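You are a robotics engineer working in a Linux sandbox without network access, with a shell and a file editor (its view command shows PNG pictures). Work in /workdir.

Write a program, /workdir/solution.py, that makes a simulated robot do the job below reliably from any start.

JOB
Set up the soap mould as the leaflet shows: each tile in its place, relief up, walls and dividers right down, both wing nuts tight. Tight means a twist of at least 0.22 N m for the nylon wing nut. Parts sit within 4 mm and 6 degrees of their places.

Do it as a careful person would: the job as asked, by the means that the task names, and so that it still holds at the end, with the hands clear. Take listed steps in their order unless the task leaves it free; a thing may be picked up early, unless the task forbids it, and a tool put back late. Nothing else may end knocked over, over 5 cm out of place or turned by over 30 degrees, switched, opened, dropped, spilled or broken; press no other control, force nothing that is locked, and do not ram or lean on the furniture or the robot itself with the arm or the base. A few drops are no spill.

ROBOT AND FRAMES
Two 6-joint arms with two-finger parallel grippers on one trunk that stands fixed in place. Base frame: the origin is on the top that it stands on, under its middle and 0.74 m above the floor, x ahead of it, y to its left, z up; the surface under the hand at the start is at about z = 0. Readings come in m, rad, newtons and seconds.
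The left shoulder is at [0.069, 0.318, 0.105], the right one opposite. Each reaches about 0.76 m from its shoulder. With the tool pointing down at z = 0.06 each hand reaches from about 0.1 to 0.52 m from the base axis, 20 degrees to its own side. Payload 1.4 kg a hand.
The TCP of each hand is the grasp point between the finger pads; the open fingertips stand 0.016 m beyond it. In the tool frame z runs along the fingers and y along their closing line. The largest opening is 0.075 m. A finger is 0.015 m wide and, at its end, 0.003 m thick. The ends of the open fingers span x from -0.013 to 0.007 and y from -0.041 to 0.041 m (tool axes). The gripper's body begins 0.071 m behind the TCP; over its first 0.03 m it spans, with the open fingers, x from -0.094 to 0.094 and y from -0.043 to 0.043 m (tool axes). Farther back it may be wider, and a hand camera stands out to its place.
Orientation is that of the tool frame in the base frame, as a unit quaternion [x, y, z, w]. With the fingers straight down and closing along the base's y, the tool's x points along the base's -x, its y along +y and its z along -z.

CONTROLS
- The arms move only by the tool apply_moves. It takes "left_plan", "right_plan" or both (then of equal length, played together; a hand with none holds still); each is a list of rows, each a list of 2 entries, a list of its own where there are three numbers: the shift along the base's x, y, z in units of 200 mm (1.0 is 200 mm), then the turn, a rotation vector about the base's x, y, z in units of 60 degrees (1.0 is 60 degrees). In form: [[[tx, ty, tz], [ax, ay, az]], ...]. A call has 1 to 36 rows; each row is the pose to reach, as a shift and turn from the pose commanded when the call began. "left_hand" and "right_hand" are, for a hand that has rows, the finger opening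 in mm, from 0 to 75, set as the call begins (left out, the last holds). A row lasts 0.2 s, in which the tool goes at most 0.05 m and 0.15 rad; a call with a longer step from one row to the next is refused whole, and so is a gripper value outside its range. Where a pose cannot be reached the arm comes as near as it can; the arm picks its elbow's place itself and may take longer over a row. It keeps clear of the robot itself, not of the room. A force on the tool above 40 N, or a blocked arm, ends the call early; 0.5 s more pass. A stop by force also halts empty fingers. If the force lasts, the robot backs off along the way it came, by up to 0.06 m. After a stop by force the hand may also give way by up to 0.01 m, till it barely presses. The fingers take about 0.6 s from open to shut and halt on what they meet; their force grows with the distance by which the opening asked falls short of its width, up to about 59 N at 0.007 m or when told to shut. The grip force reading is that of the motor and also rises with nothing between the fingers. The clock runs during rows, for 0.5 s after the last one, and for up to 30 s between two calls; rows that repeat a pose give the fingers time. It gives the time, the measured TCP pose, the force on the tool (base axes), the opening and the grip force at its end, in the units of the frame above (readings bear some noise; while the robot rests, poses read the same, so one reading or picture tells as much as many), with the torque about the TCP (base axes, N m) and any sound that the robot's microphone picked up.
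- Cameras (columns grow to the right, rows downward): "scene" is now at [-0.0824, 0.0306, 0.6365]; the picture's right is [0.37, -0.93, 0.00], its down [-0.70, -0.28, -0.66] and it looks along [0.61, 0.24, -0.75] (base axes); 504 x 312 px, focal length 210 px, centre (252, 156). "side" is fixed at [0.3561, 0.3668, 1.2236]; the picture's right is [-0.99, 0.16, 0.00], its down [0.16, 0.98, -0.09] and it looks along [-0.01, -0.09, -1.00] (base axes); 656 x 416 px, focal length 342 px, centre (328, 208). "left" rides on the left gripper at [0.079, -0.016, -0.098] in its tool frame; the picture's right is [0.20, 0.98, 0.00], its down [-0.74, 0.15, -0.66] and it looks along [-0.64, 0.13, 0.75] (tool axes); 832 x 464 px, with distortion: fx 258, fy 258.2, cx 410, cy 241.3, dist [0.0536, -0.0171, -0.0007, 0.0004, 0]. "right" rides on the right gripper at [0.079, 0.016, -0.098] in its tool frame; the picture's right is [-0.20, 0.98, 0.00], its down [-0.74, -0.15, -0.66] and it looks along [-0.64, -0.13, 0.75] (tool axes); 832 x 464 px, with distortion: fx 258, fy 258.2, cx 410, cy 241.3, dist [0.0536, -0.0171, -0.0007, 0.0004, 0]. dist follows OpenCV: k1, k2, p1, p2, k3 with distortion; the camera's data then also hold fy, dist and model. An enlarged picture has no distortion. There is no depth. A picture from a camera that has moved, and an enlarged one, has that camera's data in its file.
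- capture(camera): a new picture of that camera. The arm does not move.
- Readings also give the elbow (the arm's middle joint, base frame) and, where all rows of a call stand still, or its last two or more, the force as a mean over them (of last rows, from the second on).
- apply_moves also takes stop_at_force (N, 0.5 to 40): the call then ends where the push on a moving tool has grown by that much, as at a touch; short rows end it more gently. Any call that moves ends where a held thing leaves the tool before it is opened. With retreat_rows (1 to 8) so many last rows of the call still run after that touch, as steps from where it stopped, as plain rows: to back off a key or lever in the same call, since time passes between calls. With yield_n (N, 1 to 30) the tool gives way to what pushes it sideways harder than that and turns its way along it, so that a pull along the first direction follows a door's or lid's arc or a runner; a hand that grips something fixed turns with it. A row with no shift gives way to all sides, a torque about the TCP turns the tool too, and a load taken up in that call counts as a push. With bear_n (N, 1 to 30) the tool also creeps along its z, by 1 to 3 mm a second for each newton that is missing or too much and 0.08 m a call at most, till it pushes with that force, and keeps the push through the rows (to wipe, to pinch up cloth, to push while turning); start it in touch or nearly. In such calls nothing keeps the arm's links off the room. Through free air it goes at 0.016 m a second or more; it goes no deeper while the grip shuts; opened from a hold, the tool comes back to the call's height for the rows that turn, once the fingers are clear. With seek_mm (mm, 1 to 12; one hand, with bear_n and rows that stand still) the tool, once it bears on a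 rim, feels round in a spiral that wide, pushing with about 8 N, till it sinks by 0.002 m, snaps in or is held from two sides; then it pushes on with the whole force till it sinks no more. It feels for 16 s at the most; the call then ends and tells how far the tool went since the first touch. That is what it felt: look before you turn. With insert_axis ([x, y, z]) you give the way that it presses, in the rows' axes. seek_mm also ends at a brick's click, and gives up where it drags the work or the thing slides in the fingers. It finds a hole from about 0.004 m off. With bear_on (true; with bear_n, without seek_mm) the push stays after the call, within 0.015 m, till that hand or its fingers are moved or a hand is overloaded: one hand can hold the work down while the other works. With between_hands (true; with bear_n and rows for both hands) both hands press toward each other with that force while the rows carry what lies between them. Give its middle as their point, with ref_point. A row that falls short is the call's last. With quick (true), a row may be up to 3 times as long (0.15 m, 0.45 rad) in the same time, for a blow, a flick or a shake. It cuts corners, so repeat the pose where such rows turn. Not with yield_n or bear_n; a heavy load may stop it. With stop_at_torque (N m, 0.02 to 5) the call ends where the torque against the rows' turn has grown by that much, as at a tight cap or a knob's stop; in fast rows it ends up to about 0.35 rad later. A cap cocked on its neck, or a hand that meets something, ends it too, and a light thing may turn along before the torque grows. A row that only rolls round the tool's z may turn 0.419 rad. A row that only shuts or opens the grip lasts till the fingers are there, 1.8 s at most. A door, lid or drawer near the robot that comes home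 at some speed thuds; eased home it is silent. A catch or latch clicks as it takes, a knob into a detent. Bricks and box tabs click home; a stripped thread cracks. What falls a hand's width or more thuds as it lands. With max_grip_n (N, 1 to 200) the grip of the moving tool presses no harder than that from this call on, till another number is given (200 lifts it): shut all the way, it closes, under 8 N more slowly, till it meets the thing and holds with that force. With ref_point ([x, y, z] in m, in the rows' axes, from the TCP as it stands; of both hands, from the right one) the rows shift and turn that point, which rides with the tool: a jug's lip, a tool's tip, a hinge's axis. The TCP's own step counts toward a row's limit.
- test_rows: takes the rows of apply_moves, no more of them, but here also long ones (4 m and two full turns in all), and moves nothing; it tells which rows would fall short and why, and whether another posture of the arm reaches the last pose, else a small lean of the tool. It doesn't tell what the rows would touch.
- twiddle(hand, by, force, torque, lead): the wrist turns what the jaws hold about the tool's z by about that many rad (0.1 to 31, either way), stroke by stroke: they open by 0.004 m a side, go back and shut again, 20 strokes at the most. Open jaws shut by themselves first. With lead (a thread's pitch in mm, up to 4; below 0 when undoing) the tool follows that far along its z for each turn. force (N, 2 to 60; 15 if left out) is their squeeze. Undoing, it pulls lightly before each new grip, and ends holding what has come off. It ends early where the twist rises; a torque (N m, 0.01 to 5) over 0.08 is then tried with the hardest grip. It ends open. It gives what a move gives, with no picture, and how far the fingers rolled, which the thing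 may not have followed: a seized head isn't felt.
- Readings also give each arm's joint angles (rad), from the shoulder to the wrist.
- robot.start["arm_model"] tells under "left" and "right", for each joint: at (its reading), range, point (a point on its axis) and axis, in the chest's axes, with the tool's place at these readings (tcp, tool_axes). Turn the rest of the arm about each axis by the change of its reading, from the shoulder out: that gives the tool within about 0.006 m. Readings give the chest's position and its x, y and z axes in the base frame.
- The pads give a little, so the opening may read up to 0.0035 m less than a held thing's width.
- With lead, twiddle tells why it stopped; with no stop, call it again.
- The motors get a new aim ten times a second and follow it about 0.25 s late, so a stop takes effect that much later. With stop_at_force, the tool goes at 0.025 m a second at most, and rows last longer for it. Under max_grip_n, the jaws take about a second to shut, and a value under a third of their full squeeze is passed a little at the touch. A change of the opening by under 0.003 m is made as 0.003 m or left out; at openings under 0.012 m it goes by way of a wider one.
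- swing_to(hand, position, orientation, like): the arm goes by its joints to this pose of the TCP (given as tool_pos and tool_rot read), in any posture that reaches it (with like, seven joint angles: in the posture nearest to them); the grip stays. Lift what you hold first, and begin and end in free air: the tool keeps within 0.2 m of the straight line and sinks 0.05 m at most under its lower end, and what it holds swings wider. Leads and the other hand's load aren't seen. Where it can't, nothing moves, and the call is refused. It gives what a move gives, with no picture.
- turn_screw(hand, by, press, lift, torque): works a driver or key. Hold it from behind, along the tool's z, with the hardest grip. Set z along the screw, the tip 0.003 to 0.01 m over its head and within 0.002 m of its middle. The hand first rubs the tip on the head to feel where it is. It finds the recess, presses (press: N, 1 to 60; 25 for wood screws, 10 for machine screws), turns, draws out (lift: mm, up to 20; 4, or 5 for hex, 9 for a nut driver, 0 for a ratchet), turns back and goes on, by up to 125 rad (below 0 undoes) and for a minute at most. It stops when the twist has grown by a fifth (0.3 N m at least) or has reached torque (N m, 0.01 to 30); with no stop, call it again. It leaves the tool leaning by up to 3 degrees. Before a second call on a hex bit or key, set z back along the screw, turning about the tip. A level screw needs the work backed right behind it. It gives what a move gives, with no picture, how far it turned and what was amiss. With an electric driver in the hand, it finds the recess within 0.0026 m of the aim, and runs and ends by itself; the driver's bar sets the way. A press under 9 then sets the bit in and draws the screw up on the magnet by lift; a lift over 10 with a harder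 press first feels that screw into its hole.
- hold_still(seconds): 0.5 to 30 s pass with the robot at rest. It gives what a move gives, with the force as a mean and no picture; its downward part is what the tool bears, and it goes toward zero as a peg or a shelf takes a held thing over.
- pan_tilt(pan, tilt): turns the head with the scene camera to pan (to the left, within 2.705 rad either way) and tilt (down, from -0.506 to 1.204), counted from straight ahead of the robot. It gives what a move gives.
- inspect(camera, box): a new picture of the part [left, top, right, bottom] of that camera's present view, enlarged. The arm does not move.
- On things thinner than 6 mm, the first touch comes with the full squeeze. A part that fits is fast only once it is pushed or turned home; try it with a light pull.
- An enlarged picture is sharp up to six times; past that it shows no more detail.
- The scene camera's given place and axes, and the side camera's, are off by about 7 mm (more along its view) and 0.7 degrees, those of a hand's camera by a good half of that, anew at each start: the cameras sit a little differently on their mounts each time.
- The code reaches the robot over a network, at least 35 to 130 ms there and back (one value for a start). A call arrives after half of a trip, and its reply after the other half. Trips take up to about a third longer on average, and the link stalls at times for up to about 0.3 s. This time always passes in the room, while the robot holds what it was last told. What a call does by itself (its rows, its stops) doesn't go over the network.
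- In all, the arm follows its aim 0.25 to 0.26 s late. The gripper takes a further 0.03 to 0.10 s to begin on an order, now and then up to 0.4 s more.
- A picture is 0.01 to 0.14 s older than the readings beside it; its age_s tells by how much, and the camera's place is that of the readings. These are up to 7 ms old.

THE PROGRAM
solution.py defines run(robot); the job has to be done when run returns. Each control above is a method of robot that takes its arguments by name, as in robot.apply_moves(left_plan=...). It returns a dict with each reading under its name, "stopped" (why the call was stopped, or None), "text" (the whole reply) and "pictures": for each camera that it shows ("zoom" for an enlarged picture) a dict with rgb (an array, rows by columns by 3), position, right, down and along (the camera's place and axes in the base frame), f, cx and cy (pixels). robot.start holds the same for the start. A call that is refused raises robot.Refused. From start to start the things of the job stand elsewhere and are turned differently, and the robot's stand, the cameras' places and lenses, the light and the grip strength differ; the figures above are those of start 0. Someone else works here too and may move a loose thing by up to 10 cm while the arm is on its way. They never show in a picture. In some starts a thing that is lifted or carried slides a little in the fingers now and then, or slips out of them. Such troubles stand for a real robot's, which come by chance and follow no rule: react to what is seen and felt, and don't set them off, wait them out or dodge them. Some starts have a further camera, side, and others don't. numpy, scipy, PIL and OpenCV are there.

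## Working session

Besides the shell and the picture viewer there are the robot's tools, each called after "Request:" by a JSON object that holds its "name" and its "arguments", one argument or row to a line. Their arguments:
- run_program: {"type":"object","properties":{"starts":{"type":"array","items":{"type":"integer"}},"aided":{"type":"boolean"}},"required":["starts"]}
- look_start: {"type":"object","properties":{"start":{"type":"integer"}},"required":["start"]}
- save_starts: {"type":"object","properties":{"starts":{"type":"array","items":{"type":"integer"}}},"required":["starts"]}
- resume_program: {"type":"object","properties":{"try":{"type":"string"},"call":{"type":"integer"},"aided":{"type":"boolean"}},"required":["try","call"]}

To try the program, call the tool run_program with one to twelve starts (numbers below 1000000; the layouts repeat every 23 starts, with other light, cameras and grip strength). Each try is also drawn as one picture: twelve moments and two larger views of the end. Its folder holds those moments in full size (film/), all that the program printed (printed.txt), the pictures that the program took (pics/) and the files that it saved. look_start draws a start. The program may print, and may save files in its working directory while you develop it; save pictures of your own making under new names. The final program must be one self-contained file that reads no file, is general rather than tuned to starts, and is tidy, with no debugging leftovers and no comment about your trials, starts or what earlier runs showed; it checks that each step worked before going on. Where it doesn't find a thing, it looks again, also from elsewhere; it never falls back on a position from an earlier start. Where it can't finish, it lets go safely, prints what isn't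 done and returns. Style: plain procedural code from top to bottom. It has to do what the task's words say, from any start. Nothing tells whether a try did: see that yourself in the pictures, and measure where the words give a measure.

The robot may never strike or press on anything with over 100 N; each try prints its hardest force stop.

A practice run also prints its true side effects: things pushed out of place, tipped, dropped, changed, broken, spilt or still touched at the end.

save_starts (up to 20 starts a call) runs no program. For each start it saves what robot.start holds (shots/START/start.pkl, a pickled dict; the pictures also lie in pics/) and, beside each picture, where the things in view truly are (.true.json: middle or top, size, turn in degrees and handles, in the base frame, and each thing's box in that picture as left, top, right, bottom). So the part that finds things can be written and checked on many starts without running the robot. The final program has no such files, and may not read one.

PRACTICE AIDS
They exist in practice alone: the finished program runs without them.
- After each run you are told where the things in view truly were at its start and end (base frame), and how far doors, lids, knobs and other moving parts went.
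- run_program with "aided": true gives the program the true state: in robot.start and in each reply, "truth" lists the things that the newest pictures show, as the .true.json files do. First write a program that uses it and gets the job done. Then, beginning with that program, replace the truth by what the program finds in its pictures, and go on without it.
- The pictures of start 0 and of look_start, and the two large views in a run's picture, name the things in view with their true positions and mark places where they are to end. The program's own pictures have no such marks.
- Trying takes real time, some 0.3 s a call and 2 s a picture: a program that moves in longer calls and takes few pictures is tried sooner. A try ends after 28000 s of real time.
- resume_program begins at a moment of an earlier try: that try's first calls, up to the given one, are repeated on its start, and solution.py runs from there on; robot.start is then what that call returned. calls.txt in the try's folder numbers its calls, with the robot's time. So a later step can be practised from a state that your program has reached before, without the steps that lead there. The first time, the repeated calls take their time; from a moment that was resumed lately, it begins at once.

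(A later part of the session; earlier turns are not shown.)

```bash
cd /workdir && cat src/1_geometry.py src/4_planning.py
```

```text
"""Sets up the soap mould: tiles, side walls, end blocks, dividers, cleats and wing nuts, in the leaflet's order.

Parts are found by fitting their edges to the camera pictures. Part sizes are written in mm, all else is in m and rad.
"""
import cv2
import numpy as np
from scipy.optimize import least_squares
from scipy.spatial import ConvexHull
from scipy.spatial.transform import Rotation


# ---------------------------------------------------------------- poses

def rot(vector):
    return Rotation.from_rotvec(np.array(vector, float)).as_matrix()


def rotvec(R):
    return Rotation.from_matrix(np.array(R)).as_rotvec()


def about(axis, angle):
    angle, i, j = np.asarray(angle, float), (axis + 1) % 3, (axis + 2) % 3
    R = np.zeros(angle.shape + (3, 3))
    R[..., axis, axis] = 1
    R[..., i, i] = R[..., j, j] = np.cos(angle)
    R[..., j, i], R[..., i, j] = np.sin(angle), -np.sin(angle)
    return R


def rx(angle):
    return about(0, angle)


def ry(angle):
    return about(1, angle)


def rz(angle):
    return about(2, angle)


def pose(R=np.eye(3), p=(0, 0, 0)):
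    p = np.asarray(p, float)
    T = np.zeros(np.broadcast_shapes(R.shape[:-2], p.shape[:-1]) + (4, 4))
    T[..., :3, :3], T[..., :3, 3], T[..., 3, 3] = R, p, 1
    return T


def shift(x, y, z):
    return pose(p=(x, y, z))


def inv(T):
    return np.linalg.inv(T)


def apply(T, points):
    return np.asarray(points, float) @ T[:3, :3].T + T[:3, 3]


def nudged(T, d):
    return pose(rot(d[3:]) @ T[:3, :3], T[:3, 3] + d[:3])


def offset(A, B):
    """The shift and turn that take pose B to pose A."""
    return np.r_[A[:3, 3] - B[:3, 3], rotvec(A[:3, :3] @ B[:3, :3].T)]


def turned(T, R, centre):
    return pose(R, centre - R @ centre) @ T


def heading(T):
    return np.arctan2(T[1, 0], T[0, 0])


def norm(v):
    return np.linalg.norm(v, axis=-1)


def best_of(tries):
    """The first (merit, thing) pair of the highest merit."""
    return max(tries, key=lambda pair: pair[0])


# ---------------------------------------------------------------- the arms

SIDE = {"left": 1.0, "right": -1.0}
ARMS = list(SIDE)
DOWN = np.diag([-1.0, 1.0, -1.0])
Q_LOW = np.array([-2.583, -1.536, 0.035, -1.536, 0.035, -2.059])
Q_HIGH = np.array([3.019, 2.059, 3.054, 1.536, 3.107, 2.059])
Q_REST = np.array([-0.2, -0.6, 1.4, 0.9, np.pi / 2, 0.0])
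SHOULDER, UPPER, FORE, FORE_BEND, WRIST = 0.1048, 0.264, np.hypot(0.245, 0.06), np.arctan2(0.06, 0.245), 0.074
TCP_FROM_WRIST = np.array([0.044, 0.0, 0.1662])


def other_arm(arm):
    return ARMS[1 - ARMS.index(arm)]


def arm_foot(arm):
    return np.array([0.06, 0.3 * SIDE[arm], 0.0])


def forward(arm, q):
    """Tool poses for joint angles (the last axis of q)."""
    q, s = np.moveaxis(np.asarray(q, float), -1, 0), -SIDE[arm]
    a1, a2, a3 = q[1], q[1] + q[2] - FORE_BEND, q[1] + q[2] + q[3]
    r = 0.02 + UPPER * np.sin(a1) + FORE * np.sin(a2) + WRIST * np.sin(a3)
    z = SHOULDER + UPPER * np.cos(a1) + FORE * np.cos(a2) + WRIST * np.cos(a3)
    R = rz(s * q[0]) @ ry(a3 - np.pi) @ rx(-s * (q[4] - np.pi / 2)) @ rz(-s * q[5]) @ DOWN
    return pose(R, arm_foot(arm) + np.stack([r * np.cos(q[0]), s * r * np.sin(q[0]), z], -1) + R @ TCP_FROM_WRIST)


def links(arm, q):
    """The frames of the upper arm, the forearm and the wrist, each at the link's inner end with z along it."""
    upper = pose(rz(-SIDE[arm] * q[..., 0]), arm_foot(arm)) @ pose(ry(q[..., 1]), (0.02, 0, SHOULDER))
    fore = upper @ pose(ry(q[..., 2] - FORE_BEND), (0, 0, UPPER))
    return upper, fore, fore @ pose(ry(q[..., 3] + FORE_BEND), (0, 0, FORE))


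def inverse(arm, T):
    """Elbow-up joint angles for tool poses, and how far (rad) each stays inside the arm's reach."""
    s = -SIDE[arm]
    wrist = T[..., :3, 3] - T[..., :3, :3] @ TCP_FROM_WRIST - arm_foot(arm)
    yaw = np.arctan2(wrist[..., 1], wrist[..., 0])
    M = rz(-yaw) @ T[..., :3, :3] @ DOWN
    a3 = np.pi + np.arctan2(M[..., 0, 2], M[..., 2, 2])
    r = np.hypot(wrist[..., 0], wrist[..., 1]) - 0.02 - WRIST * np.sin(a3)
    z = wrist[..., 2] - SHOULDER - WRIST * np.cos(a3)
    cosine = (r * r + z * z - UPPER ** 2 - FORE ** 2) / (2 * UPPER * FORE)
    bend = np.arccos(np.clip(cosine, -1, 0.99))
    a1 = np.arctan2(r, z) - np.arctan2(FORE * np.sin(bend), UPPER + FORE * np.cos(bend))
    swing, roll = np.arcsin(np.clip(M[..., 1, 2], -1, 1)), np.arctan2(M[..., 1, 0], M[..., 1, 1])
    q = np.stack([s * yaw, a1, bend + FORE_BEND, a3 - a1 - bend - FORE_BEND, np.pi / 2 + s * swing, -s * roll], -1)
    return q, np.minimum((0.97 - cosine) * 1.5, (r - 0.06) * 5)


def sag(q):
    """How far the joints give under the arm's own weight."""
    none = 0 * q[..., 0]
    return 0.008 * np.stack([none, np.sin(q[..., 1]), none, np.sin(q[..., 1:4].sum(-1)), np.cos(q[..., 4]), none], -1)


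def joints_for(job, arm, T):
    """The joint readings that truly bring the tool to the poses T, and their least margin to a limit."""
    q, margin = inverse(arm, inv(job["stand"][arm]) @ T)
    q = q - sag(q) - job["joint_error"][arm]
    return q, np.minimum(margin, np.minimum(q - Q_LOW, Q_HIGH - q).min(-1))


def tool_for(job, arm, q):
    q = q + job["joint_error"][arm]
    return job["stand"][arm] @ forward(arm, q + sag(q))


# ---------------------------------------------------------------- keeping clear of things

def grid(xs, ys, zs, radius):
    return np.array([(x, y, z, radius) for x in xs for y in ys for z in zs], float) / 1000


def finger_balls():
    """Balls (x, y, z, radius) that cover a finger; y counts outward from its pad."""
    balls = []
    for z in (15.5, 13, 10, 7, 4, 1, -2.5, -6, -10):
        back, thickness = -5 - 0.79 * (16 - z), 3.1 + 0.174 * (16 - z)
        balls.append(grid(np.linspace(back + 0.5, 7, int((7 - back) / 5) + 2), (0.8, thickness - 0.5), [z], 0.5))
    for z, back, thickness in ((-16, -30, 9), (-23, -34, 12), (-31, -40, 15),
                               (-39, -48, 19), (-47, -58, 23), (-55, -72, 27)):
        balls.append(grid(np.linspace(back + 3, 5, int((7 - back) / 9) + 2), (3.5, thickness - 3), [z], 4.5))
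    return np.vstack(balls)


FINGER_BALLS = finger_balls()
PALM_BALLS = np.vstack([grid(np.linspace(-62, -6, 4), np.linspace(-42, 42, 5), [-80], 17),
                        grid([-86], np.linspace(-42, 42, 5), [-73], 17),
                        grid([-44], [0], (-120, -160, -200, -240), 50), grid((15, 35, 55), (-8, 8), [-122], 16)])
FOREARM_BALLS, WRIST_BALLS = grid([0], [0], (0, 70, 130, 190, 252), 48), grid((-58, -30, 0), [0], [74], 36)


def hand_balls(arm, opening):
    camera = grid([83], [-16 * SIDE[arm]], [-103], 25)
    return np.vstack([(FINGER_BALLS + [0, opening / 2, 0, 0]) * [1, k, 1, 1] for k in (-1, 1)] + [PALM_BALLS, camera])


def part_balls(kind, in_hand):
    low, high = SHAPES[kind]["box"] * 1000
    balls = grid(*[np.linspace(a, b, int((b - a) / 12) + 2) for a, b in zip(low, high)], 0)
    balls[:, :3] = apply(in_hand, balls[:, :3])
    return balls


def block_at(T, box):
    """An obstacle: the box (low corner, high corner) in the frame T."""
    box = np.asarray(box, float)
    T, half = T @ pose(p=box.mean(0)), (box[1] - box[0]) / 2
    extent = np.abs(T[:3, :3]) @ half
    return T, half, T[:3, 3] - extent, T[:3, 3] + extent


ROBOT_BOXES = ([(pose(ry(-0.31), (-0.006, 0, 0.15)), [[-0.08, -0.035, -0.05], [0, 0.035, 0.55]]),
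                (pose(), [[-0.05, -0.04, 0], [0.025, 0.04, 0.115]]),
                (pose(), [[-0.05, -0.055, 0], [0.055, 0.055, 0.04]])]
               + [(pose(p=arm_foot(arm)), box) for arm in ARMS
                  for box in ([[-0.05, -0.05, 0], [0.06, 0.05, 0.15]], [[-0.04, -0.1, 0], [0.04, 0.1, 0.022]])])
FINGER_BOXES = np.array([[(-18, 0, 0), (7.5, 6.2, 16)], [(-30.5, 0, -16), (7.5, 9, 0)],
                         [(-45, 0, -36), (8, 19, -16)], [(-74, 0, -60), (8, 29, -36)]]) / 1000
BODY_BOXES = np.array([[(-102, -60, -97), (11, 60, -57)], [(-94, -50, -290), (6, 50, -97)],
                       [(0, -41, -140), (108, 41, -78)]]) / 1000
BENCH, CELL = np.array([[0.03, -0.72], [0.78, 0.92]]), 0.004
UNSEEN = block_at(pose(), [[0.12, -1, 0], [1, 1, 0.085]])


def hand_blocks(T, opening):
    fingers = [np.sort((box + [0, opening / 2, 0]) * [1, k, 1], 0) for box in FINGER_BOXES for k in (-1, 1)]
    return [block_at(T, box) for box in fingers + list(BODY_BOXES)]


def link_blocks(job, arm, q):
    frames = job["stand"][arm] @ links(arm, q + job["joint_error"][arm])
    return [block_at(T, mask["box"]) for T, mask in zip(frames, (LINK_MASK, LINK_MASK, WRIST_MASK))]


def free_of_clutter(clutter, xy):
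    """How far each point lies from the bench's edges and from the things on it that are not part of the job."""
    return sample(clutter, (xy - BENCH[0])[..., ::-1] / CELL)


def obstacles(job, without=()):
    stand = pose(p=np.mean([job["stand"][arm][:3, 3] for arm in ARMS], 0))
    blocks = [block_at(stand @ T, box) for T, box in ROBOT_BOXES] + job["walls"] + [UNSEEN] * (not job["calibrated"])
    for name, T in job["poses"].items():
        if name not in without:
            solid = SHAPES[job["kind"][name]]
            boxes = solid["boxes"] if name in ("base", "rack") else [solid["box"]]
            blocks = blocks + [block_at(T, box) for box in boxes]
    return {"blocks": blocks, "clutter": job["clutter"]}


def clearance(poses, balls, around, most=0.04, bench=True):
    """For each pose, the least gap between the balls that it carries and the bench or the obstacles."""
    points = balls[:, :3] @ poses[:, :3, :3].transpose(0, 2, 1) + poses[:, None, :3, 3]
    radius, height = np.broadcast_to(balls[:, 3], points.shape[:2]), points[..., 2]
    gap = np.minimum((height - radius).min(1), most) if bench else np.full(len(poses), most)
    if "clutter" in around:
        beside = free_of_clutter(around["clutter"], points[..., :2]) + 0.3 * np.maximum(height - 0.08, 0)
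        gap = np.minimum(gap, (np.maximum(beside, height - 0.32) - radius).min(1))
    low, high = (points - radius[..., None]).min(1) - most, (points + radius[..., None]).max(1) + most
    for T, half, block_low, block_high in around.get("blocks", []):
        near = np.nonzero((low < block_high).all(1) & (high > block_low).all(1))[0]
        if len(near):
            out = np.abs((points[near] - T[:3, 3]) @ T[:3, :3]) - half
            distance = norm(np.maximum(out, 0)) + np.minimum(out.max(2), 0)
            gap[near] = np.minimum(gap[near], (distance - radius[near]).min(1))
    return gap


def room_for_arm(job, arm, q, around):
    _, fore, wrist = (job["stand"][arm] @ T for T in links(arm, q + job["joint_error"][arm]))
    return np.minimum(clearance(fore, FOREARM_BALLS, around), clearance(wrist, WRIST_BALLS, around))


def rise(job, arm, q, height):
    """Joint angles that take the tool from q straight up to a height, leaning it where the wrist bends no further."""
    T = tool_for(job, arm, q)
    tools = pose(p=np.outer(np.arange(0, max(height - T[2, 3], 0.001), 0.01), [0, 0, 1])) @ T
    for _ in range(6):
        higher = joints_for(job, arm, tools)[0]
        excess = np.maximum(higher[:, 3:4] - Q_HIGH[3] + 0.03, 0)
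        tools[:, :3, :3] = rot(-0.35 * excess * rz(-SIDE[arm] * higher[:, 0])[:, :, 1]) @ tools[:, :3, :3]
    return np.vstack([q, np.clip(higher[1:], Q_LOW + 0.02, Q_HIGH - 0.02)])


def route(job, arm, start, end, balls, around):
    """A list of joint angles from start to end that goes up, across and down again, and the room along it.

    Each way has a height, how far the arm draws in, and how much of their turn the joints have made at two corners."""
    rng, best = np.random.default_rng(0), None
    ways = [(height, 0, (0, 1)) for height in (0, 0.07, 0.11, 0.15, 0.19, 0.24, 0.3)]
    ways += [(0.19, 0.5, (0, 1)), (0.3, 0.9, (0, 1))]
    ways += [(rng.uniform(0.1, 0.28), rng.uniform(0, 0.6), np.sort(rng.random((2, 6)), 0)) for _ in range(40)]
    for n, (height, drawn_in, shares) in enumerate(ways):
        up, down = rise(job, arm, start, height), rise(job, arm, end, height)[::-1]
        corners = np.array([up[-1] + share * (down[0] - up[-1]) for share in (0, *shares, 1)])
        corners[1:3, 1:3] += drawn_in * ([-0.5, 1.9] - corners[1:3, 1:3])
        across = [np.linspace(a, b, int(np.abs(b - a).max() / 0.035) + 2) for a, b in zip(corners, corners[1:])]
        path = np.vstack([up, *across, down])
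        tools = tool_for(job, arm, path)
        room = np.minimum(clearance(tools, balls, around), room_for_arm(job, arm, path, around))
        gone = np.r_[0, np.cumsum(norm(np.diff(tools[:, :3, 3], axis=0)) + 0.1 * norm(np.diff(path[:, 3:], axis=0)))]
        wanted = np.minimum(0.02, np.minimum(room[0] - 0.002 + 0.2 * gone, room[-1] - 0.002 + 0.2 * (gone[-1] - gone)))
        lack = (wanted - room).max()
        if best is None or lack < best[2] - 0.001:
            best = path, room, lack
        if best[2] <= (0.001 if n < 8 else 0.005):
            break
    return best[:2]


# ---------------------------------------------------------------- grasps

def grasps_across(kind, axis, box, anchors, angles, least_area):
    """Tool poses in a part's frame that close along axis on the box (mm), the fingertips at the anchors."""
    box, found = np.array(box, float).reshape(3, 2).T / 1000, []
    pad = np.array([(x, 0, z) for z in np.arange(15, -20, -2.0)
                    for x in np.arange(6.5, -5 - 0.79 * (16 - z), -2.0)]) / 1000
    closing, first = np.eye(3)[axis], np.eye(3)[2 if axis < 2 else 0]
    for sign in (-1, 1):
        for angle in angles:
            along = rot(closing * angle) @ -first
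            R = np.c_[np.cross(sign * closing, along), sign * closing, along]
            for anchor in anchors(along):
                T = pose(R, np.array(anchor) / 1000 - R @ [0.001, 0, 0.016])
                touch = apply(T, pad)
                touch = touch[((touch >= box[0]) & (touch <= box[1])).all(1)]
                if len(touch) * 4 >= least_area:
                    off_centre = (touch.mean(0) - middle(kind)) * [1, 1, 0.3]
                    span = max(SHAPES[kind]["box"][1] - SHAPES[kind]["box"][0])
                    cost = 100 / min(len(touch) * 4, 330) + (norm(off_centre) / (0.012 + 0.12 * span)) ** 2
                    found.append((T, box[1, axis] - box[0, axis], cost + 1.5 * (box[1, axis] - box[0, axis] > 0.06)))
    return found


def grasp_table(kind):
    def at(xs, ys, zs):
        return lambda along: [(x, y, z) for x in xs for y in ys for z in zs]

    def on_wings(along):
        (y, z), (way_y, way_z) = np.abs(along[1:]), np.sign(along[1:])
        if z > 0.88:
            return [[0, 0, 15.5] + 7.5 * along]
        return [(0, way_y * (6.3 - 6.2 * z), 15.5 + way_z * 6.2 * y * min(1, 2 * z))]

    def on_edges(xs, reach):
        return lambda along: [(x, np.sign(along[1]) * (reach - 6.3 * abs(along[0])), 25) for x in xs]

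    angles = np.radians(np.arange(0, 360, 7.5 if kind == "nut" else 10))
    if kind in TILES:
        box = (-33.5, 33.5, -23.5, 23.5, 0, 13)
        ways = [(1, box, at((-18, 0, 18), [0], (3.8, 6.5, 9.2)), 70),
< truncated lines 345-430 >
...}, 0.004)
            room = room_for_hand(arm, tools[k], width, around)
            room = np.minimum(room, room_for_arm(job, arm, joints_for(job, arm, tools[k])[0], around) - 0.006)
            cramped = ((1 if seat else 3) * (1 - room / 0.012) ** 2
                       + 2 * np.maximum(1 - room / 0.0015, 0) + 0.4 * (1 - over_bench / 0.004) ** 2)
            row[k] += np.where(np.minimum(room, over_bench) > 0.0002, cramped, np.inf)
    return costs


def spots_for(kind, rests, around):
    """Free places on the bench for a part: its poses when let go, its poses at rest, and how cramped each place is.

    rests holds pairs of turns, as let go and as at rest."""
    places = [(x, y) for x in np.arange(0.14, 0.53, 0.035) for y in np.arange(-0.48, 0.6, 0.04)]
    shifts, spots = pose(p=np.c_[places, np.zeros(len(places))]), []
    balls = part_balls(kind, pose())
    for yaw in np.arange(12) * np.pi / 6:
        for held, rest in rests:
            held, rest = (shifts @ resting(kind, rz(yaw) @ R) for R in (held, rest))
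            room = clearance(rest, balls, around, bench=False)
            spots += [(held[k], rest[k], 2 * (1 - room[k] / 0.04) ** 2) for k in np.nonzero(room > 0.014)[0]]
    spots = [spots[k] for k in np.random.default_rng(0).permutation(len(spots))[:900]]
    return [np.array(column) for column in zip(*spots)]


def seat_costs(job, name, seat, around):
    """The poses in which a part fits a seat, and for each the costs of leaving it there."""
    kind = job["kind"][name]
    turns = [pose(rz(a)) for a in np.arange(12) * np.pi / 6] if kind == "nut" else alike(kind)
    goals = [job["poses"]["base"] @ seat @ turn for turn in turns]
    return goals, np.array([grasp_costs(job, name, goal, around, seat=True) for goal in goals])


def shunned(job, kind):
    """An extra cost for each grasp (arms by grasps) that is much like one which has failed."""
    tools = GRASPS[kind]["tool"]
    costs = np.zeros((len(ARMS), len(tools)))
    for failed in job["failed"].get(kind, []):
        change = tools - failed["tool"]
        gap = norm(change[:, :3, 3]) / 0.03 + norm(change[:, :3, :3].reshape(-1, 9))
        costs[ARMS.index(failed["arm"])] += 2 * np.maximum(1 - gap, 0)
    return costs


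# ---------------------------------------------------------------- planning a move
# A plan names a part, a grasp and a goal. There the part goes into a seat, to the other hand or onto the bench.

def plan_by_way_of_bench(job, name, taking, leaving, around):
    """The first of several moves that bring a part to its seat with new grips in between, or None."""
    kind = job["kind"][name]
    table, rests = GRASPS[kind], [(np.eye(3), np.eye(3))]
    if kind == "nut":
        rests = [(rx(a), np.eye(3)) for a in np.radians([-15, 0, 15])] + [(rx(np.pi / 2),) * 2]
    spots = spots_for(kind, [[R @ turn[:3, :3] for R in pair] for pair in rests for turn in alike(kind)], around)
    if not spots or kind in DIVIDERS:
        return None
    held, rest, cramped = spots
    useful = [np.argsort(row)[:min(np.isfinite(row).sum(), 25)] for row in np.vstack([taking, leaving])]
    common = np.argsort(table["cost"] + 9 * ~table["upright"] * (kind != "nut")
                        + np.random.default_rng(0).random(len(table["cost"])))
    for more, most_moves in ((0, 2), (200, 4)):
        k = np.unique(np.concatenate(useful + [common[:more]]))
        put, take = (np.vstack([bench_costs(job, kind, poses[n:n + 100], k) for n in range(0, len(poses), 100)])
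                     for poses in (held, rest))
        to_go = leaving[:, k]
        for _ in range(1, most_moves):
            onward = take + to_go
            total = (taking[:, k] + put).min((1, 2)) + onward.min((1, 2)) + cramped
            best = {"cost": np.inf}
            for n in np.argsort(total)[:40]:
                if best["cost"] <= total[n] + 1.0:
                    break
                only = np.zeros(taking.shape, bool)
                only[:, k] = np.isfinite(onward[n])
                after = (grasp_costs(job, name, rest[n], around, only=only)[:, k] + to_go).min()
                first = taking + grasp_costs(job, name, held[n], around, only=np.isfinite(taking))
                if first.min() + after + cramped[n] < best["cost"]:
                    grasp = grasp_at(kind, *np.unravel_index(first.argmin(), first.shape))
                    best = {"name": name, "grasp": grasp, "goal": held[n], "cost": first.min() + after + cramped[n]}
            if "name" in best:
                return best
            to_go = (put + (onward.min((1, 2)) + cramped)[:, None, None]).min(0)
    return None


def bench_costs(job, kind, poses, k):
    """The costs (poses by arms by grasps) of the grasps k for a part on the bench, as if nothing stood near it."""
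    tools, over_bench = np.array([as_gripped(kind, T) for T in poses])[:, None] @ GRASPS[kind]["tool"][k], {}
    tilts = [tuple(np.round(T[2], 4)) for T in poses]
    for tilt, row in zip(tilts, tools):
        if tilt not in over_bench:
            over_bench[tilt] = np.where(clearance(row, hand_balls("left", 0.05), {}) > 0.0002,
                                        GRASPS[kind]["cost"][k] / 2, np.inf)
    return np.stack([reach_cost(job, arm, tools, 0.025) + [over_bench[tilt] for tilt in tilts] for arm in ARMS], 1)


HAND_OVER_GAP, HAND_OVER_BACK = 0.02, 0.07


def room_between_hands(kind, given, k):
    """How near two hands come when one, with each of the grasps k, takes a part from the other's grasp."""
    tools, widths, room = GRASPS[kind]["tool"][k], GRASPS[kind]["width"][k], np.full(len(k), 0.03)
    for width in np.unique(widths):
        n = widths == width
        for back in shift(0, 0, 0), shift(0, 0, -HAND_OVER_BACK / 2), shift(0, 0, -HAND_OVER_BACK):
            coming = clearance(tools[n] @ back, hand_balls(other_arm(given["arm"]), min(width + HAND_OVER_GAP, 0.075)),
                               {"blocks": hand_blocks(given["tool"], given["width"])}, 0.03, False)
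            going = clearance(inv(tools[n]) @ given["tool"] @ back,
                              hand_balls(given["arm"], min(given["width"] + HAND_OVER_GAP, 0.075)),
                              {"blocks": hand_blocks(pose(), width)}, 0.03, False)
            room[n] = np.min([room[n], coming, going], 0)
    return room


def margin_to_meet(job, arm, tools):
    return np.minimum(joints_for(job, arm, tools)[1], joints_for(job, arm, tools @ shift(0, 0, -HAND_OVER_BACK))[1])


def room_to_meet(job, tools, around):
    """The least gap that both arms keep from each other's links and all else, at these tool poses or drawn back."""
    room = []
    for arm in ARMS:
        other, poses = other_arm(arm), np.array([tools[arm], tools[arm] @ shift(0, 0, -HAND_OVER_BACK)])
        near = dict(around, blocks=around["blocks"] + link_blocks(job, other, joints_for(job, other, tools[other])[0]))
        room += [clearance(poses, hand_balls(arm, 0.06), near),
                 room_for_arm(job, arm, joints_for(job, arm, poses)[0], near)]
    return np.min(room)


def plan_by_way_of_other_hand(job, name, taking, leaving, around):
    """A move that passes a part from hand to hand in the air, so that it can be turned any way; or None."""
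    kind, rng = job["kind"][name], np.random.default_rng(job["setbacks"])
    table, options = GRASPS[kind], []
    onward = np.minimum(leaving, np.where(table["upright"], 12 + table["cost"], np.inf))
    airborne = pose(Rotation.random(12000, rng).as_matrix(),
                    rng.uniform((0.18, -0.25, 0.08), (0.46, 0.3, 0.26), (12000, 3)))
    reached = [airborne[margin_to_meet(job, arm, airborne) > 0.12] for arm in ARMS]
    for flat in np.argsort((taking + 2.5 * rng.random(taking.shape)).ravel())[:min(np.isfinite(taking).sum(), 20)]:
        a, g = np.unravel_index(flat, taking.shape)
        given = grasp_at(kind, a, g)
        k = np.argsort(onward[1 - a] + rng.random(len(onward[0])))[:min(np.isfinite(onward[1 - a]).sum(), 160)]
        room = room_between_hands(kind, given, k)
        k, room = k[room > 0.007][:40], room[room > 0.007][:40]
        goals = reached[a] @ inv(given["tool"])
        margin = np.minimum(margin_to_meet(job, ARMS[1 - a], goals[:, None] @ table["tool"][k]),
                            margin_to_meet(job, ARMS[a], reached[a])[:, None])
        centre = goals[:, :3, :3] @ middle(kind) + goals[:, :3, 3]
        over_mould = np.clip(1.6 - norm(apply(inv(job["poses"]["base"]), centre)[:, :2] / [0.2, 0.12]), 0, 1)
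        cost = (np.where(margin > 0.08, 0.3 / np.clip(margin, 0.01, 0.4), np.inf)
                + (12 * centre[:, 2] + 2 * over_mould)[:, None])
        cost += taking[a, g] + onward[1 - a, k] + 3 * (1 - room / 0.03) ** 2
        best = np.unravel_index(np.argsort(cost.ravel())[:min(np.isfinite(cost).sum(), 60)], cost.shape)
        for n, m in zip(*best):
            taken = grasp_at(kind, 1 - a, k[m])
            options.append({"name": name, "grasp": given, "goal": goals[n], "next grasp": taken, "cost": cost[n, m]})
    for plan in sorted(options, key=lambda plan: plan["cost"]):
        tools = {grasp["arm"]: plan["goal"] @ grasp["tool"] for grasp in (plan["grasp"], plan["next grasp"])}
        room_for_part = clearance(plan["goal"][None], part_balls(kind, pose()), around)[0]
        if room_for_part > 0.025 and room_to_meet(job, tools, around) > 0.022:
            return plan
    return None


def rough_grasp(job, name):
    """Any grip, askew if need be, on a part that lies too far off or too awkwardly for a proper one; or None."""
    kind, T, rng, n = job["kind"][name], job["poses"][name], np.random.default_rng(job["setbacks"]), 30000
    half = np.ptp(SHAPES[kind]["box"], axis=0) / 2
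    narrow = T[:3, :3].T[half < 0.035]
    closing = np.vstack([rng.choice(np.vstack([narrow, -narrow]), n // 3),
                         rz(rng.uniform(0, 2 * np.pi, n - n // 3))[:, 1]])
    down = closing * closing[:, 2:] - [0, 0, 1] + 1e-9
    along = np.einsum("nij,nj->ni", rot(closing * rng.uniform(-1.1, 1.1, (n, 1))), down / norm(down)[:, None])
    tips, across = rng.uniform(-1, 1, (n, 3)) * np.maximum(0.8 * half, half - 0.006), closing @ T[:3, :3] + 1e-9
    ends = np.sort([(-half - tips) / across, (half - tips) / across], 0)
    tips = apply(T, middle(kind) + tips + across * (ends[0].max(1) + ends[1].min(1))[:, None] / 2)
    R = np.stack([np.cross(closing, along), closing, along], -1)
    tools = pose(R, tips - R @ [0.001, 0, 0.016])
    skew = np.arccos(np.minimum(np.abs(closing @ narrow.T).max(1), 1))
    off_centre = norm(tips - 0.008 * along - apply(T, middle(kind)))
    fitness = (skew / 0.4) ** 2 + (off_centre / (0.005 + 0.25 * half.max())) ** 2
    fitness[tips[:, 2] < 0.0015 + 0.0063 * np.abs(R[:, 2, 0])] = np.inf
    around, best = obstacles(job), {"cost": np.inf}
    for arm in ARMS:
        costs = fitness + reach_cost(job, arm, tools, 0.025)
        k = np.argsort(costs)[:min(np.isfinite(costs).sum(), 500)]
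        for width in (0.025, 0.045, 0.06, 0.075) if len(k) else ():
            room = np.minimum(room_for_hand(arm, tools[k], width, around),
                              room_for_arm(job, arm, joints_for(job, arm, tools[k])[0], around))
            clear = (room > 0.001) & (clearance(tools[k], hand_balls(arm, width), {}) > 0.0003)
            cost = np.where(clear, costs[k] + 5 * (1 - np.minimum(room / 0.006, 1)) ** 2, np.inf)
            if cost.min() < best["cost"]:
                tool = inv(as_gripped(kind, T)) @ tools[k[cost.argmin()]]
                best = {"arm": arm, "index": None, "tool": tool, "width": width - 0.003, "cost": cost.min()}
    return best if "arm" in best else None


def plan_aside(job, name, grasp):
    """A move that lays a part at a free place within easy reach, if possible much as it is turned now; or None."""
    kind, T, arm, around = job["kind"][name], job["poses"][name], grasp["arm"], obstacles(job, [name])
    level = levelled(kind, T)[0][:3, :3]
    choices = [[(level, level), (T[:3, :3], level)]]
    choices += [[(R @ turn[:3, :3],) * 2 for turn in alike(kind)] for R in rest_turns(kind)]
    for held, rest, cramped in filter(None, (spots_for(kind, rests, around) for rests in choices)):
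        tools = np.array([as_gripped(kind, goal) for goal in held]) @ grasp["tool"]
        centre, let_go_at = (poses[:, :3, :3] @ middle(kind) + poses[:, :3, 3] for poses in (rest, held))
        cost = reach_cost(job, arm, tools, 0.025) + 2 * cramped + 20 * (let_go_at - centre)[:, 2]
        cost += 4 * norm(centre - T[:3, 3]) + 40 * np.maximum(np.abs(norm(centre - arm_foot(arm)) - 0.3) - 0.06, 0)
        cost[clearance(tools, hand_balls(arm, grasp["width"]), {}) < -0.003] = np.inf
        for k in np.argsort(cost)[:np.isfinite(cost).sum()]:
            q = joints_for(job, arm, tools[k:k + 1])[0]
            if min(room_for_hand(arm, tools[k:k + 1], 0.075, around)[0], room_for_arm(job, arm, q, around)[0]) > 0.008:
                return {"name": name, "grasp": grasp, "goal": held[k], "cost": cost[k], "rough": True}
    return None


def plan_move(job, names, seats):
    """The best next move for one of the named parts toward one of the seats (kind, pose on the base), or None."""
    options, known, held = [], {}, job["held"]
    for name in names:
        kind, around = job["kind"][name], obstacles(job, [name])
        taking = shunned(job, kind) + (np.inf if held else grasp_costs(job, name, job["poses"][name], around))
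        if held and held["index"] is not None and held["setbacks"] < 2:
            taking[ARMS.index(held["arm"]), held["index"]] = 0
        for n in [n for n, (other, _) in enumerate(seats) if other == kind]:
            known[n] = known.get(n) or seat_costs(job, name, seats[n][1], around)
            goals, leaving = known[n]
            total = taking + leaving
            k, a, g = np.unravel_index(total.argmin(), total.shape)
            plan = {"name": name, "grasp": grasp_at(kind, a, g),
                    "goal": goals[k], "seat": seats[n][1], "cost": total.min()}
            options.append((plan, taking, leaving.min(0) + shunned(job, kind), around))
    options = [option for option in options if np.isfinite(option[1].min() + option[2].min())]
    options.sort(key=lambda option: (option[0]["cost"], option[1].min() + option[2].min()))
    for plan, taking, leaving, around in options:
        detour = plan["cost"] > 9 and plan_by_way_of_bench(job, plan["name"], taking, leaving, around)
        if detour and detour["cost"] / 2 + 2 < plan["cost"]:
            return detour
        if np.isfinite(plan["cost"]):
            return plan
    for plan, taking, leaving, around in options:
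        plan = plan_by_way_of_other_hand(job, plan["name"], taking, leaving, around)
        if plan:
            return plan
    for name in names:
        grasp = held or rough_grasp(job, name)
        plan = grasp and plan_aside(job, name, grasp)
        if plan:
            return plan
    return None
```

```bash
cd /workdir && sed -n 183,275p src/4_planning.py
```

```text
    angles = np.radians(np.arange(0, 360, 7.5 if kind == "nut" else 10))
    if kind in TILES:
        box = (-33.5, 33.5, -23.5, 23.5, 0, 13)
        ways = [(1, box, at((-18, 0, 18), [0], (3.8, 6.5, 9.2)), 70),
                (0, box, at([0], (-10, 0, 10), (3.8, 6.5, 9.2)), 70)]
    elif kind == "wall":
        box = (-140, 140, -7, 7, 0, 50)
        ways = [(1, box, at((-85, -60, -18, 0, 18, 60, 85), [0], [25]), 150),
                (2, box, on_edges((-128, -100, -70, -35, 0, 35, 70, 100, 128), 4.5), 90)]
    elif kind == "block":
        box = (-15, 15, -51, 51, 0, 50)
        ways = [(0, box, at([0], (-30, -15, 0, 15, 30), (18, 25, 32)), 150),
                (2, box, at((-3, 3), (-36, -20, 20, 36), [25]), 150)]
    elif kind == "long divider":
        box = (-111.5, 111.5, -2, 2, 0, 50)
        ways = [(1, box, at((-70, -12, 0, 12, 70), [0], (18, 25, 32)), 150),
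                (2, box, on_edges((-100, -80, -58, -12, 12, 58, 80, 100), 1.2), 20)]
    elif kind == "short divider":
        box = (-55.5, 55.5, -2, 2, 0, 50)
        ways = [(1, box, at((-36, -28, -20, -12, 12, 20, 28, 36), [0], (18, 27, 34)), 150),
                (2, box, on_edges((-46, -32, -18, 18, 32, 46), 1.2), 20)]
    elif kind == "cleat":
        box = (-15, 15, -78, 78, 10, 24)
        ways = [(0, box, at([0], (-60, -40, -20, 0, 20, 40, 60), (13, 16, 19)), 90),
                (2, box, at((-5, 5), (-45, -20, 20, 45), [17]), 120)]
    else:
        ways = [(0, (-19, 19, -7, 7, 10, 21), on_wings, 20)]
    found = [g for axis, box, anchors, area in ways for g in grasps_across(kind, axis, box, anchors, angles, area)]
    tools, widths, costs = (np.array(column) for column in zip(*found))
    body = np.vstack([PALM_BALLS] + [hand_balls(arm, 0)[-1:] for arm in ARMS])
    free = clearance(tools, body, {"blocks": [block_at(pose(), SHAPES[kind]["box"])]}, bench=False) > 0.001
    upright = np.max([-(turn @ tools)[:, 2, 2] for turn in alike(kind)], 0) > 0.75
    return {"tool": tools[free], "width": widths[free], "cost": costs[free], "upright": upright[free]}


GRASPS = {kind: grasp_table(kind) for kind in ENTRY}
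BACK_OFF = shift(0, 0, -0.045)


def grasp_at(kind, a, index):
    return {"arm": ARMS[a], "index": index, "tool": GRASPS[kind]["tool"][index], "width": GRASPS[kind]["width"][index]}


def room_for_hand(arm, tools, width, around):
    """The least gap that the hand, open by width, keeps on its way in to each tool pose."""
    return np.min([clearance(tools @ shift(0, 0, -back), hand_balls(arm, width), around, 0.012, False)
                   for back in (0, 0.02, 0.045)], 0)


def jaws_for(arm, T, width, around):
    """How wide to open around a part: about halfway to its neighbours."""
    extras = np.linspace(0.003, 0.018, 11)
    room = np.array([room_for_hand(arm, T[None], width + extra, around)[0] for extra in extras])
    fitting = np.cumprod(room >= np.minimum(room[0] - 0.0003, extras / 6)).sum()
    return min(width + extras[fitting - 1], 0.075)


def reach_cost(job, arm, tools, lift):
    """What it costs an arm to work at these tool poses and above them; infinite where it cannot."""
    margin = np.min([joints_for(job, arm, T)[1]
                     for T in (tools, shift(0, 0, lift) @ tools, tools @ shift(0, 0, -0.025))], 0)
    lean = np.arccos(np.clip(-tools[..., 2, 2], -1, 1))
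    return np.where((margin > 0.025) & (lean < 1.1),
                    0.1 / np.clip(margin + 0.02, 0.01, 0.3) + (lean / 0.6) ** 2, np.inf)


def roll_of(T):
    return np.arctan(T[2, 0] / T[2, 1])


def as_gripped(kind, T):
    """The pose that a part's grasps go by. The hand follows only part of a lying nut's roll onto one wing."""
    if not lies_flat(kind, T):
        return T
    return pose(T[:3, :3] @ rz(-0.7 * roll_of(T)), np.r_[T[:2, 3], 0.0075 + 0.007 * abs(roll_of(T))])


def grasp_costs(job, name, T, around, seat=False, only=None):
    """The cost of each grasp (arms by grasps) for taking or leaving a part at the pose T."""
    kind = job["kind"][name]
    table = GRASPS[kind]
    tools = as_gripped(kind, T) @ table["tool"]
    costs = (np.array([reach_cost(job, arm, tools, ENTRY[kind] + 0.008 if seat else 0.025) for arm in ARMS])
             + table["cost"] / 2)
    if only is not None:
        costs[~only] = np.inf
    for row, arm in zip(costs, ARMS):
        for width in np.unique(table["width"][np.isfinite(row)]):
            k = np.nonzero(np.isfinite(row) & (table["width"] == width))[0]
            over_bench = clearance(tools[k], hand_balls(arm, width), {}, 0.004)
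            room = room_for_hand(arm, tools[k], width, around)
            room = np.minimum(room, room_for_arm(job, arm, joints_for(job, arm, tools[k])[0], around) - 0.006)
            cramped = ((1 if seat else 3) * (1 - room / 0.012) ** 2
```

```bash
cd /workdir && cat src/5_motion.py
```

```text
# ---------------------------------------------------------------- moving

OUT_OF_REACH = "out of reach"


class Setback(Exception):
    """A step did not work; the message says what was seen or felt."""


def note(job, reply):
    job["now"].update(reply)
    return reply


def read_pose(job, arm):
    return pose(Rotation.from_quat(job["now"][arm + "_tool_rot"]).as_matrix(), job["now"][arm + "_tool_pos"])


def joints(job, arm):
    return inverse(arm, read_pose(job, arm))[0]


def tool(job, arm):
    return tool_for(job, arm, joints(job, arm))


def opening(job, arm):
    return job["now"][arm + "_opening"]


def aim(job, arm):
    """Where the tool was last told to go."""
    return tool_for(job, arm, job["command"][arm])


def rows_between(arm, a, b):
    """Joint angles that lead from a to b in steps that a row can take."""
    d = offset(forward(arm, b), forward(arm, a))
    steps = np.linspace(a, b, int(max(norm(d[:3]) / 0.044, norm(d[3:]) / 0.135, np.abs(b - a).max() / 0.3)) + 2)
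    return [b] if len(steps) == 2 else [q for pair in zip(steps, steps[1:]) for q in rows_between(arm, *pair)]


def play(job, arm, path, jaws=None, **options):
    """Sends the arm through a list of joint angles, a row each. Gives the reason if it was stopped or fell short."""
    path = [job["command"][arm]] + [np.clip(q, Q_LOW + 0.005, Q_HIGH - 0.005) for q in path]
    rows = path[:1] + [q for pair in zip(path, path[1:]) for q in rows_between(arm, *pair)]
    if jaws is not None:
        options[arm + "_hand"] = float(np.clip(jaws * 1000, 0, 75))
    for first in range(0, len(rows) - 1, 36):
        poses = forward(arm, rows[first:first + 37])
        plan = [(offset(T, poses[0]) / np.repeat([0.2, np.pi / 3], 3)).reshape(2, 3).tolist() for T in poses[1:]]
        stopped = note(job, job["robot"].apply_moves(**{arm + "_plan": plan}, **options))["stopped"]
        if OUT_OF_REACH in job["now"]["text"] and np.abs(joints(job, arm) - rows[first + len(plan)]).max() > 0.12:
            stopped = stopped or OUT_OF_REACH
        job["command"][arm] = joints(job, arm) if stopped else rows[first + len(plan)]
        if stopped or OUT_OF_REACH in job["now"]["text"]:
            job["adrift"].add(arm)
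        held = job["held"]
        if held and held["arm"] == arm:
            job["poses"][held["name"]] = tool(job, arm) @ held["in_hand"]
            if opening(job, arm) < held["least_opening"]:
                job["held"] = None
                job["doubted"].add(held["name"])
                raise Setback(f"the {job['kind'][held['name']]} slipped out of the fingers")
        if stopped:
            return stopped
    return None


def line(start, end, step):
    d = offset(end, start)
    n = int(max(norm(d[:3]), 0.2 * norm(d[3:])) / step - 1e-6) + 1
    return [nudged(start, d * k / n) for k in range(1, n + 1)]


def glide(job, arm, targets, step=0.015, **options):
    """Moves the tool along straight lines through the targets."""
    corners = [aim(job, arm)] + list(targets)
    poses = [T for a, b in zip(corners, corners[1:]) for T in line(a, b, step)]
    return play(job, arm, joints_for(job, arm, np.array(poses))[0], **options)


def set_jaws(job, arm, width, force=200):
    play(job, arm, [job["command"][arm]], jaws=width, max_grip_n=force)


def lag(job, arm):
    """How far the aim lies beyond the tool, which weight and friction hold back."""
    limit = np.repeat([0.016, 0.08], 3)
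    return np.clip(offset(aim(job, arm), tool(job, arm)), -limit, limit)


def reach(job, arm, target, **options):
    return glide(job, arm, [nudged(target, lag(job, arm))], **options)


def move_by(job, arm, x=0.0, y=0.0, z=0.0, **options):
    return glide(job, arm, [shift(x, y, z) @ aim(job, arm)], **options)


def line_up(job, arm, target, points, within, way=(0, 0, -1), trim=None):
    """Comes at the target along way, again and again, till the points that ride with the tool land within so much."""
    trim, way, forces = lag(job, arm) if trim is None else trim, np.array(way, float), []
    for n in range(9):
        near = nudged(target, trim)
        stopped = glide(job, arm, [pose(p=-0.009 * way) @ near, near], step=0.006)
        forces.append(np.array(job["now"][arm + "_force"]))
        if stopped or norm(forces[-1] - forces[0]) > 10:
            raise Setback(f"the {arm} hand meets something while lining up")
        error = offset(target, tool(job, arm))
        misses = error[:3] + np.cross(error[3:], points - target[:3, 3])
        if norm(np.cross(misses, way)).max() < within * (1 + 0.12 * n) and abs(error[:3] @ way) < 0.003:
            break
        trim = trim + error * (0.8 if n < 2 else 0.5)
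    job["hanging"] = {"force": job["now"][arm + "_force"][2], "lag": lag(job, arm)}


def bearing_force(job, arm):
    """How much harder the tool is pushed up than when it last hung free."""
    return job["now"][arm + "_force"][2] - job["hanging"]["force"]


def lower(job, arm, target, press=4.0):
    """Lowers the tool to the target, pressing lightly where it hangs back. Gives how far above it ends."""
    for n in range(6):
        error = offset(target, tool(job, arm))
        if n and (error[2] > -0.001 or bearing_force(job, arm) > press or lag(job, arm)[2] < -0.0155):
            break
        down = max(error[2] - 0.0005, -0.004) if n else error[2]
        deeper = nudged(aim(job, arm), np.r_[error[:2] / 2, down, error[3:] / 2])
        if glide(job, arm, [deeper], step=0.005, stop_at_force=20):
            break
    return tool(job, arm)[2, 3] - target[2, 3]


def ease_off(job, arm, lean=(0, 0, 0)):
    """Takes the load off the tool, but for a light push the way of lean."""
    glide(job, arm, [shift(0, 0, 0.001) @ pose(p=lean) @ tool(job, arm)])


def holds(job, arm):
    return job["held"] is not None and job["held"]["arm"] == arm


def travel(job, arm, q, jaws=None):
    """Takes the arm to the joint angles q, clear of all things. An idle other arm is put to rest first."""
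    other, held = other_arm(arm), job["held"]
    if not holds(job, other) and np.abs(q - Q_REST).max() > 0.01:
        rest(job, other)
    job["out"].add(arm)
    job["joint_error"][arm] = job["calibration"][arm]
    balls, around = hand_balls(arm, opening(job, arm)), obstacles(job, [held["name"]] if holds(job, arm) else [])
    if holds(job, arm):
        balls = np.vstack([balls, part_balls(job["kind"][held["name"]], held["in_hand"])])
    if other in job["out"]:
        around["blocks"] = (around["blocks"] + hand_blocks(tool(job, other), opening(job, other))
                            + link_blocks(job, other, joints(job, other)))
    path, room = route(job, arm, job["command"][arm], q, balls, around)
    tools = tool_for(job, arm, path)
    turn = np.abs(np.diff(path, axis=0)).max(1)
    gone = np.maximum(norm(np.diff(tools[:, :3, 3], axis=0)), 0.3 * turn) / np.clip(room[1:], 0.012, 0.036)
    time = np.r_[0, np.cumsum(gone + 1e-6)]
    rows = np.array([np.interp(np.linspace(0, time[-1], int(time[-1]) + 2)[1:], time, angles) for angles in path.T]).T
    stopped = play(job, arm, list(rows) + [q], jaws=jaws)
    if stopped:
        raise Setback(f"the {arm} arm was stopped on its way: {stopped}")
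    if arm in job["adrift"] and room[-1] > 0.008:
        T, like = forward(arm, q), np.insert(q, 2, 0).tolist()
        position, orientation = T[:3, 3].tolist(), Rotation.from_matrix(T[:3, :3]).as_quat().tolist()
        try:
            note(job, job["robot"].swing_to(hand=arm, position=position, orientation=orientation, like=like))
            job["adrift"].discard(arm)
        except job["robot"].Refused:
            pass


def travel_to(job, arm, T, jaws=None):
    job["joint_error"][arm] = job["calibration"][arm]
    travel(job, arm, np.clip(joints_for(job, arm, T)[0], Q_LOW + 0.01, Q_HIGH - 0.01), jaws)


def rest(job, arm):
    if arm in job["out"]:
        travel(job, arm, Q_REST)
        job["out"].discard(arm)
```

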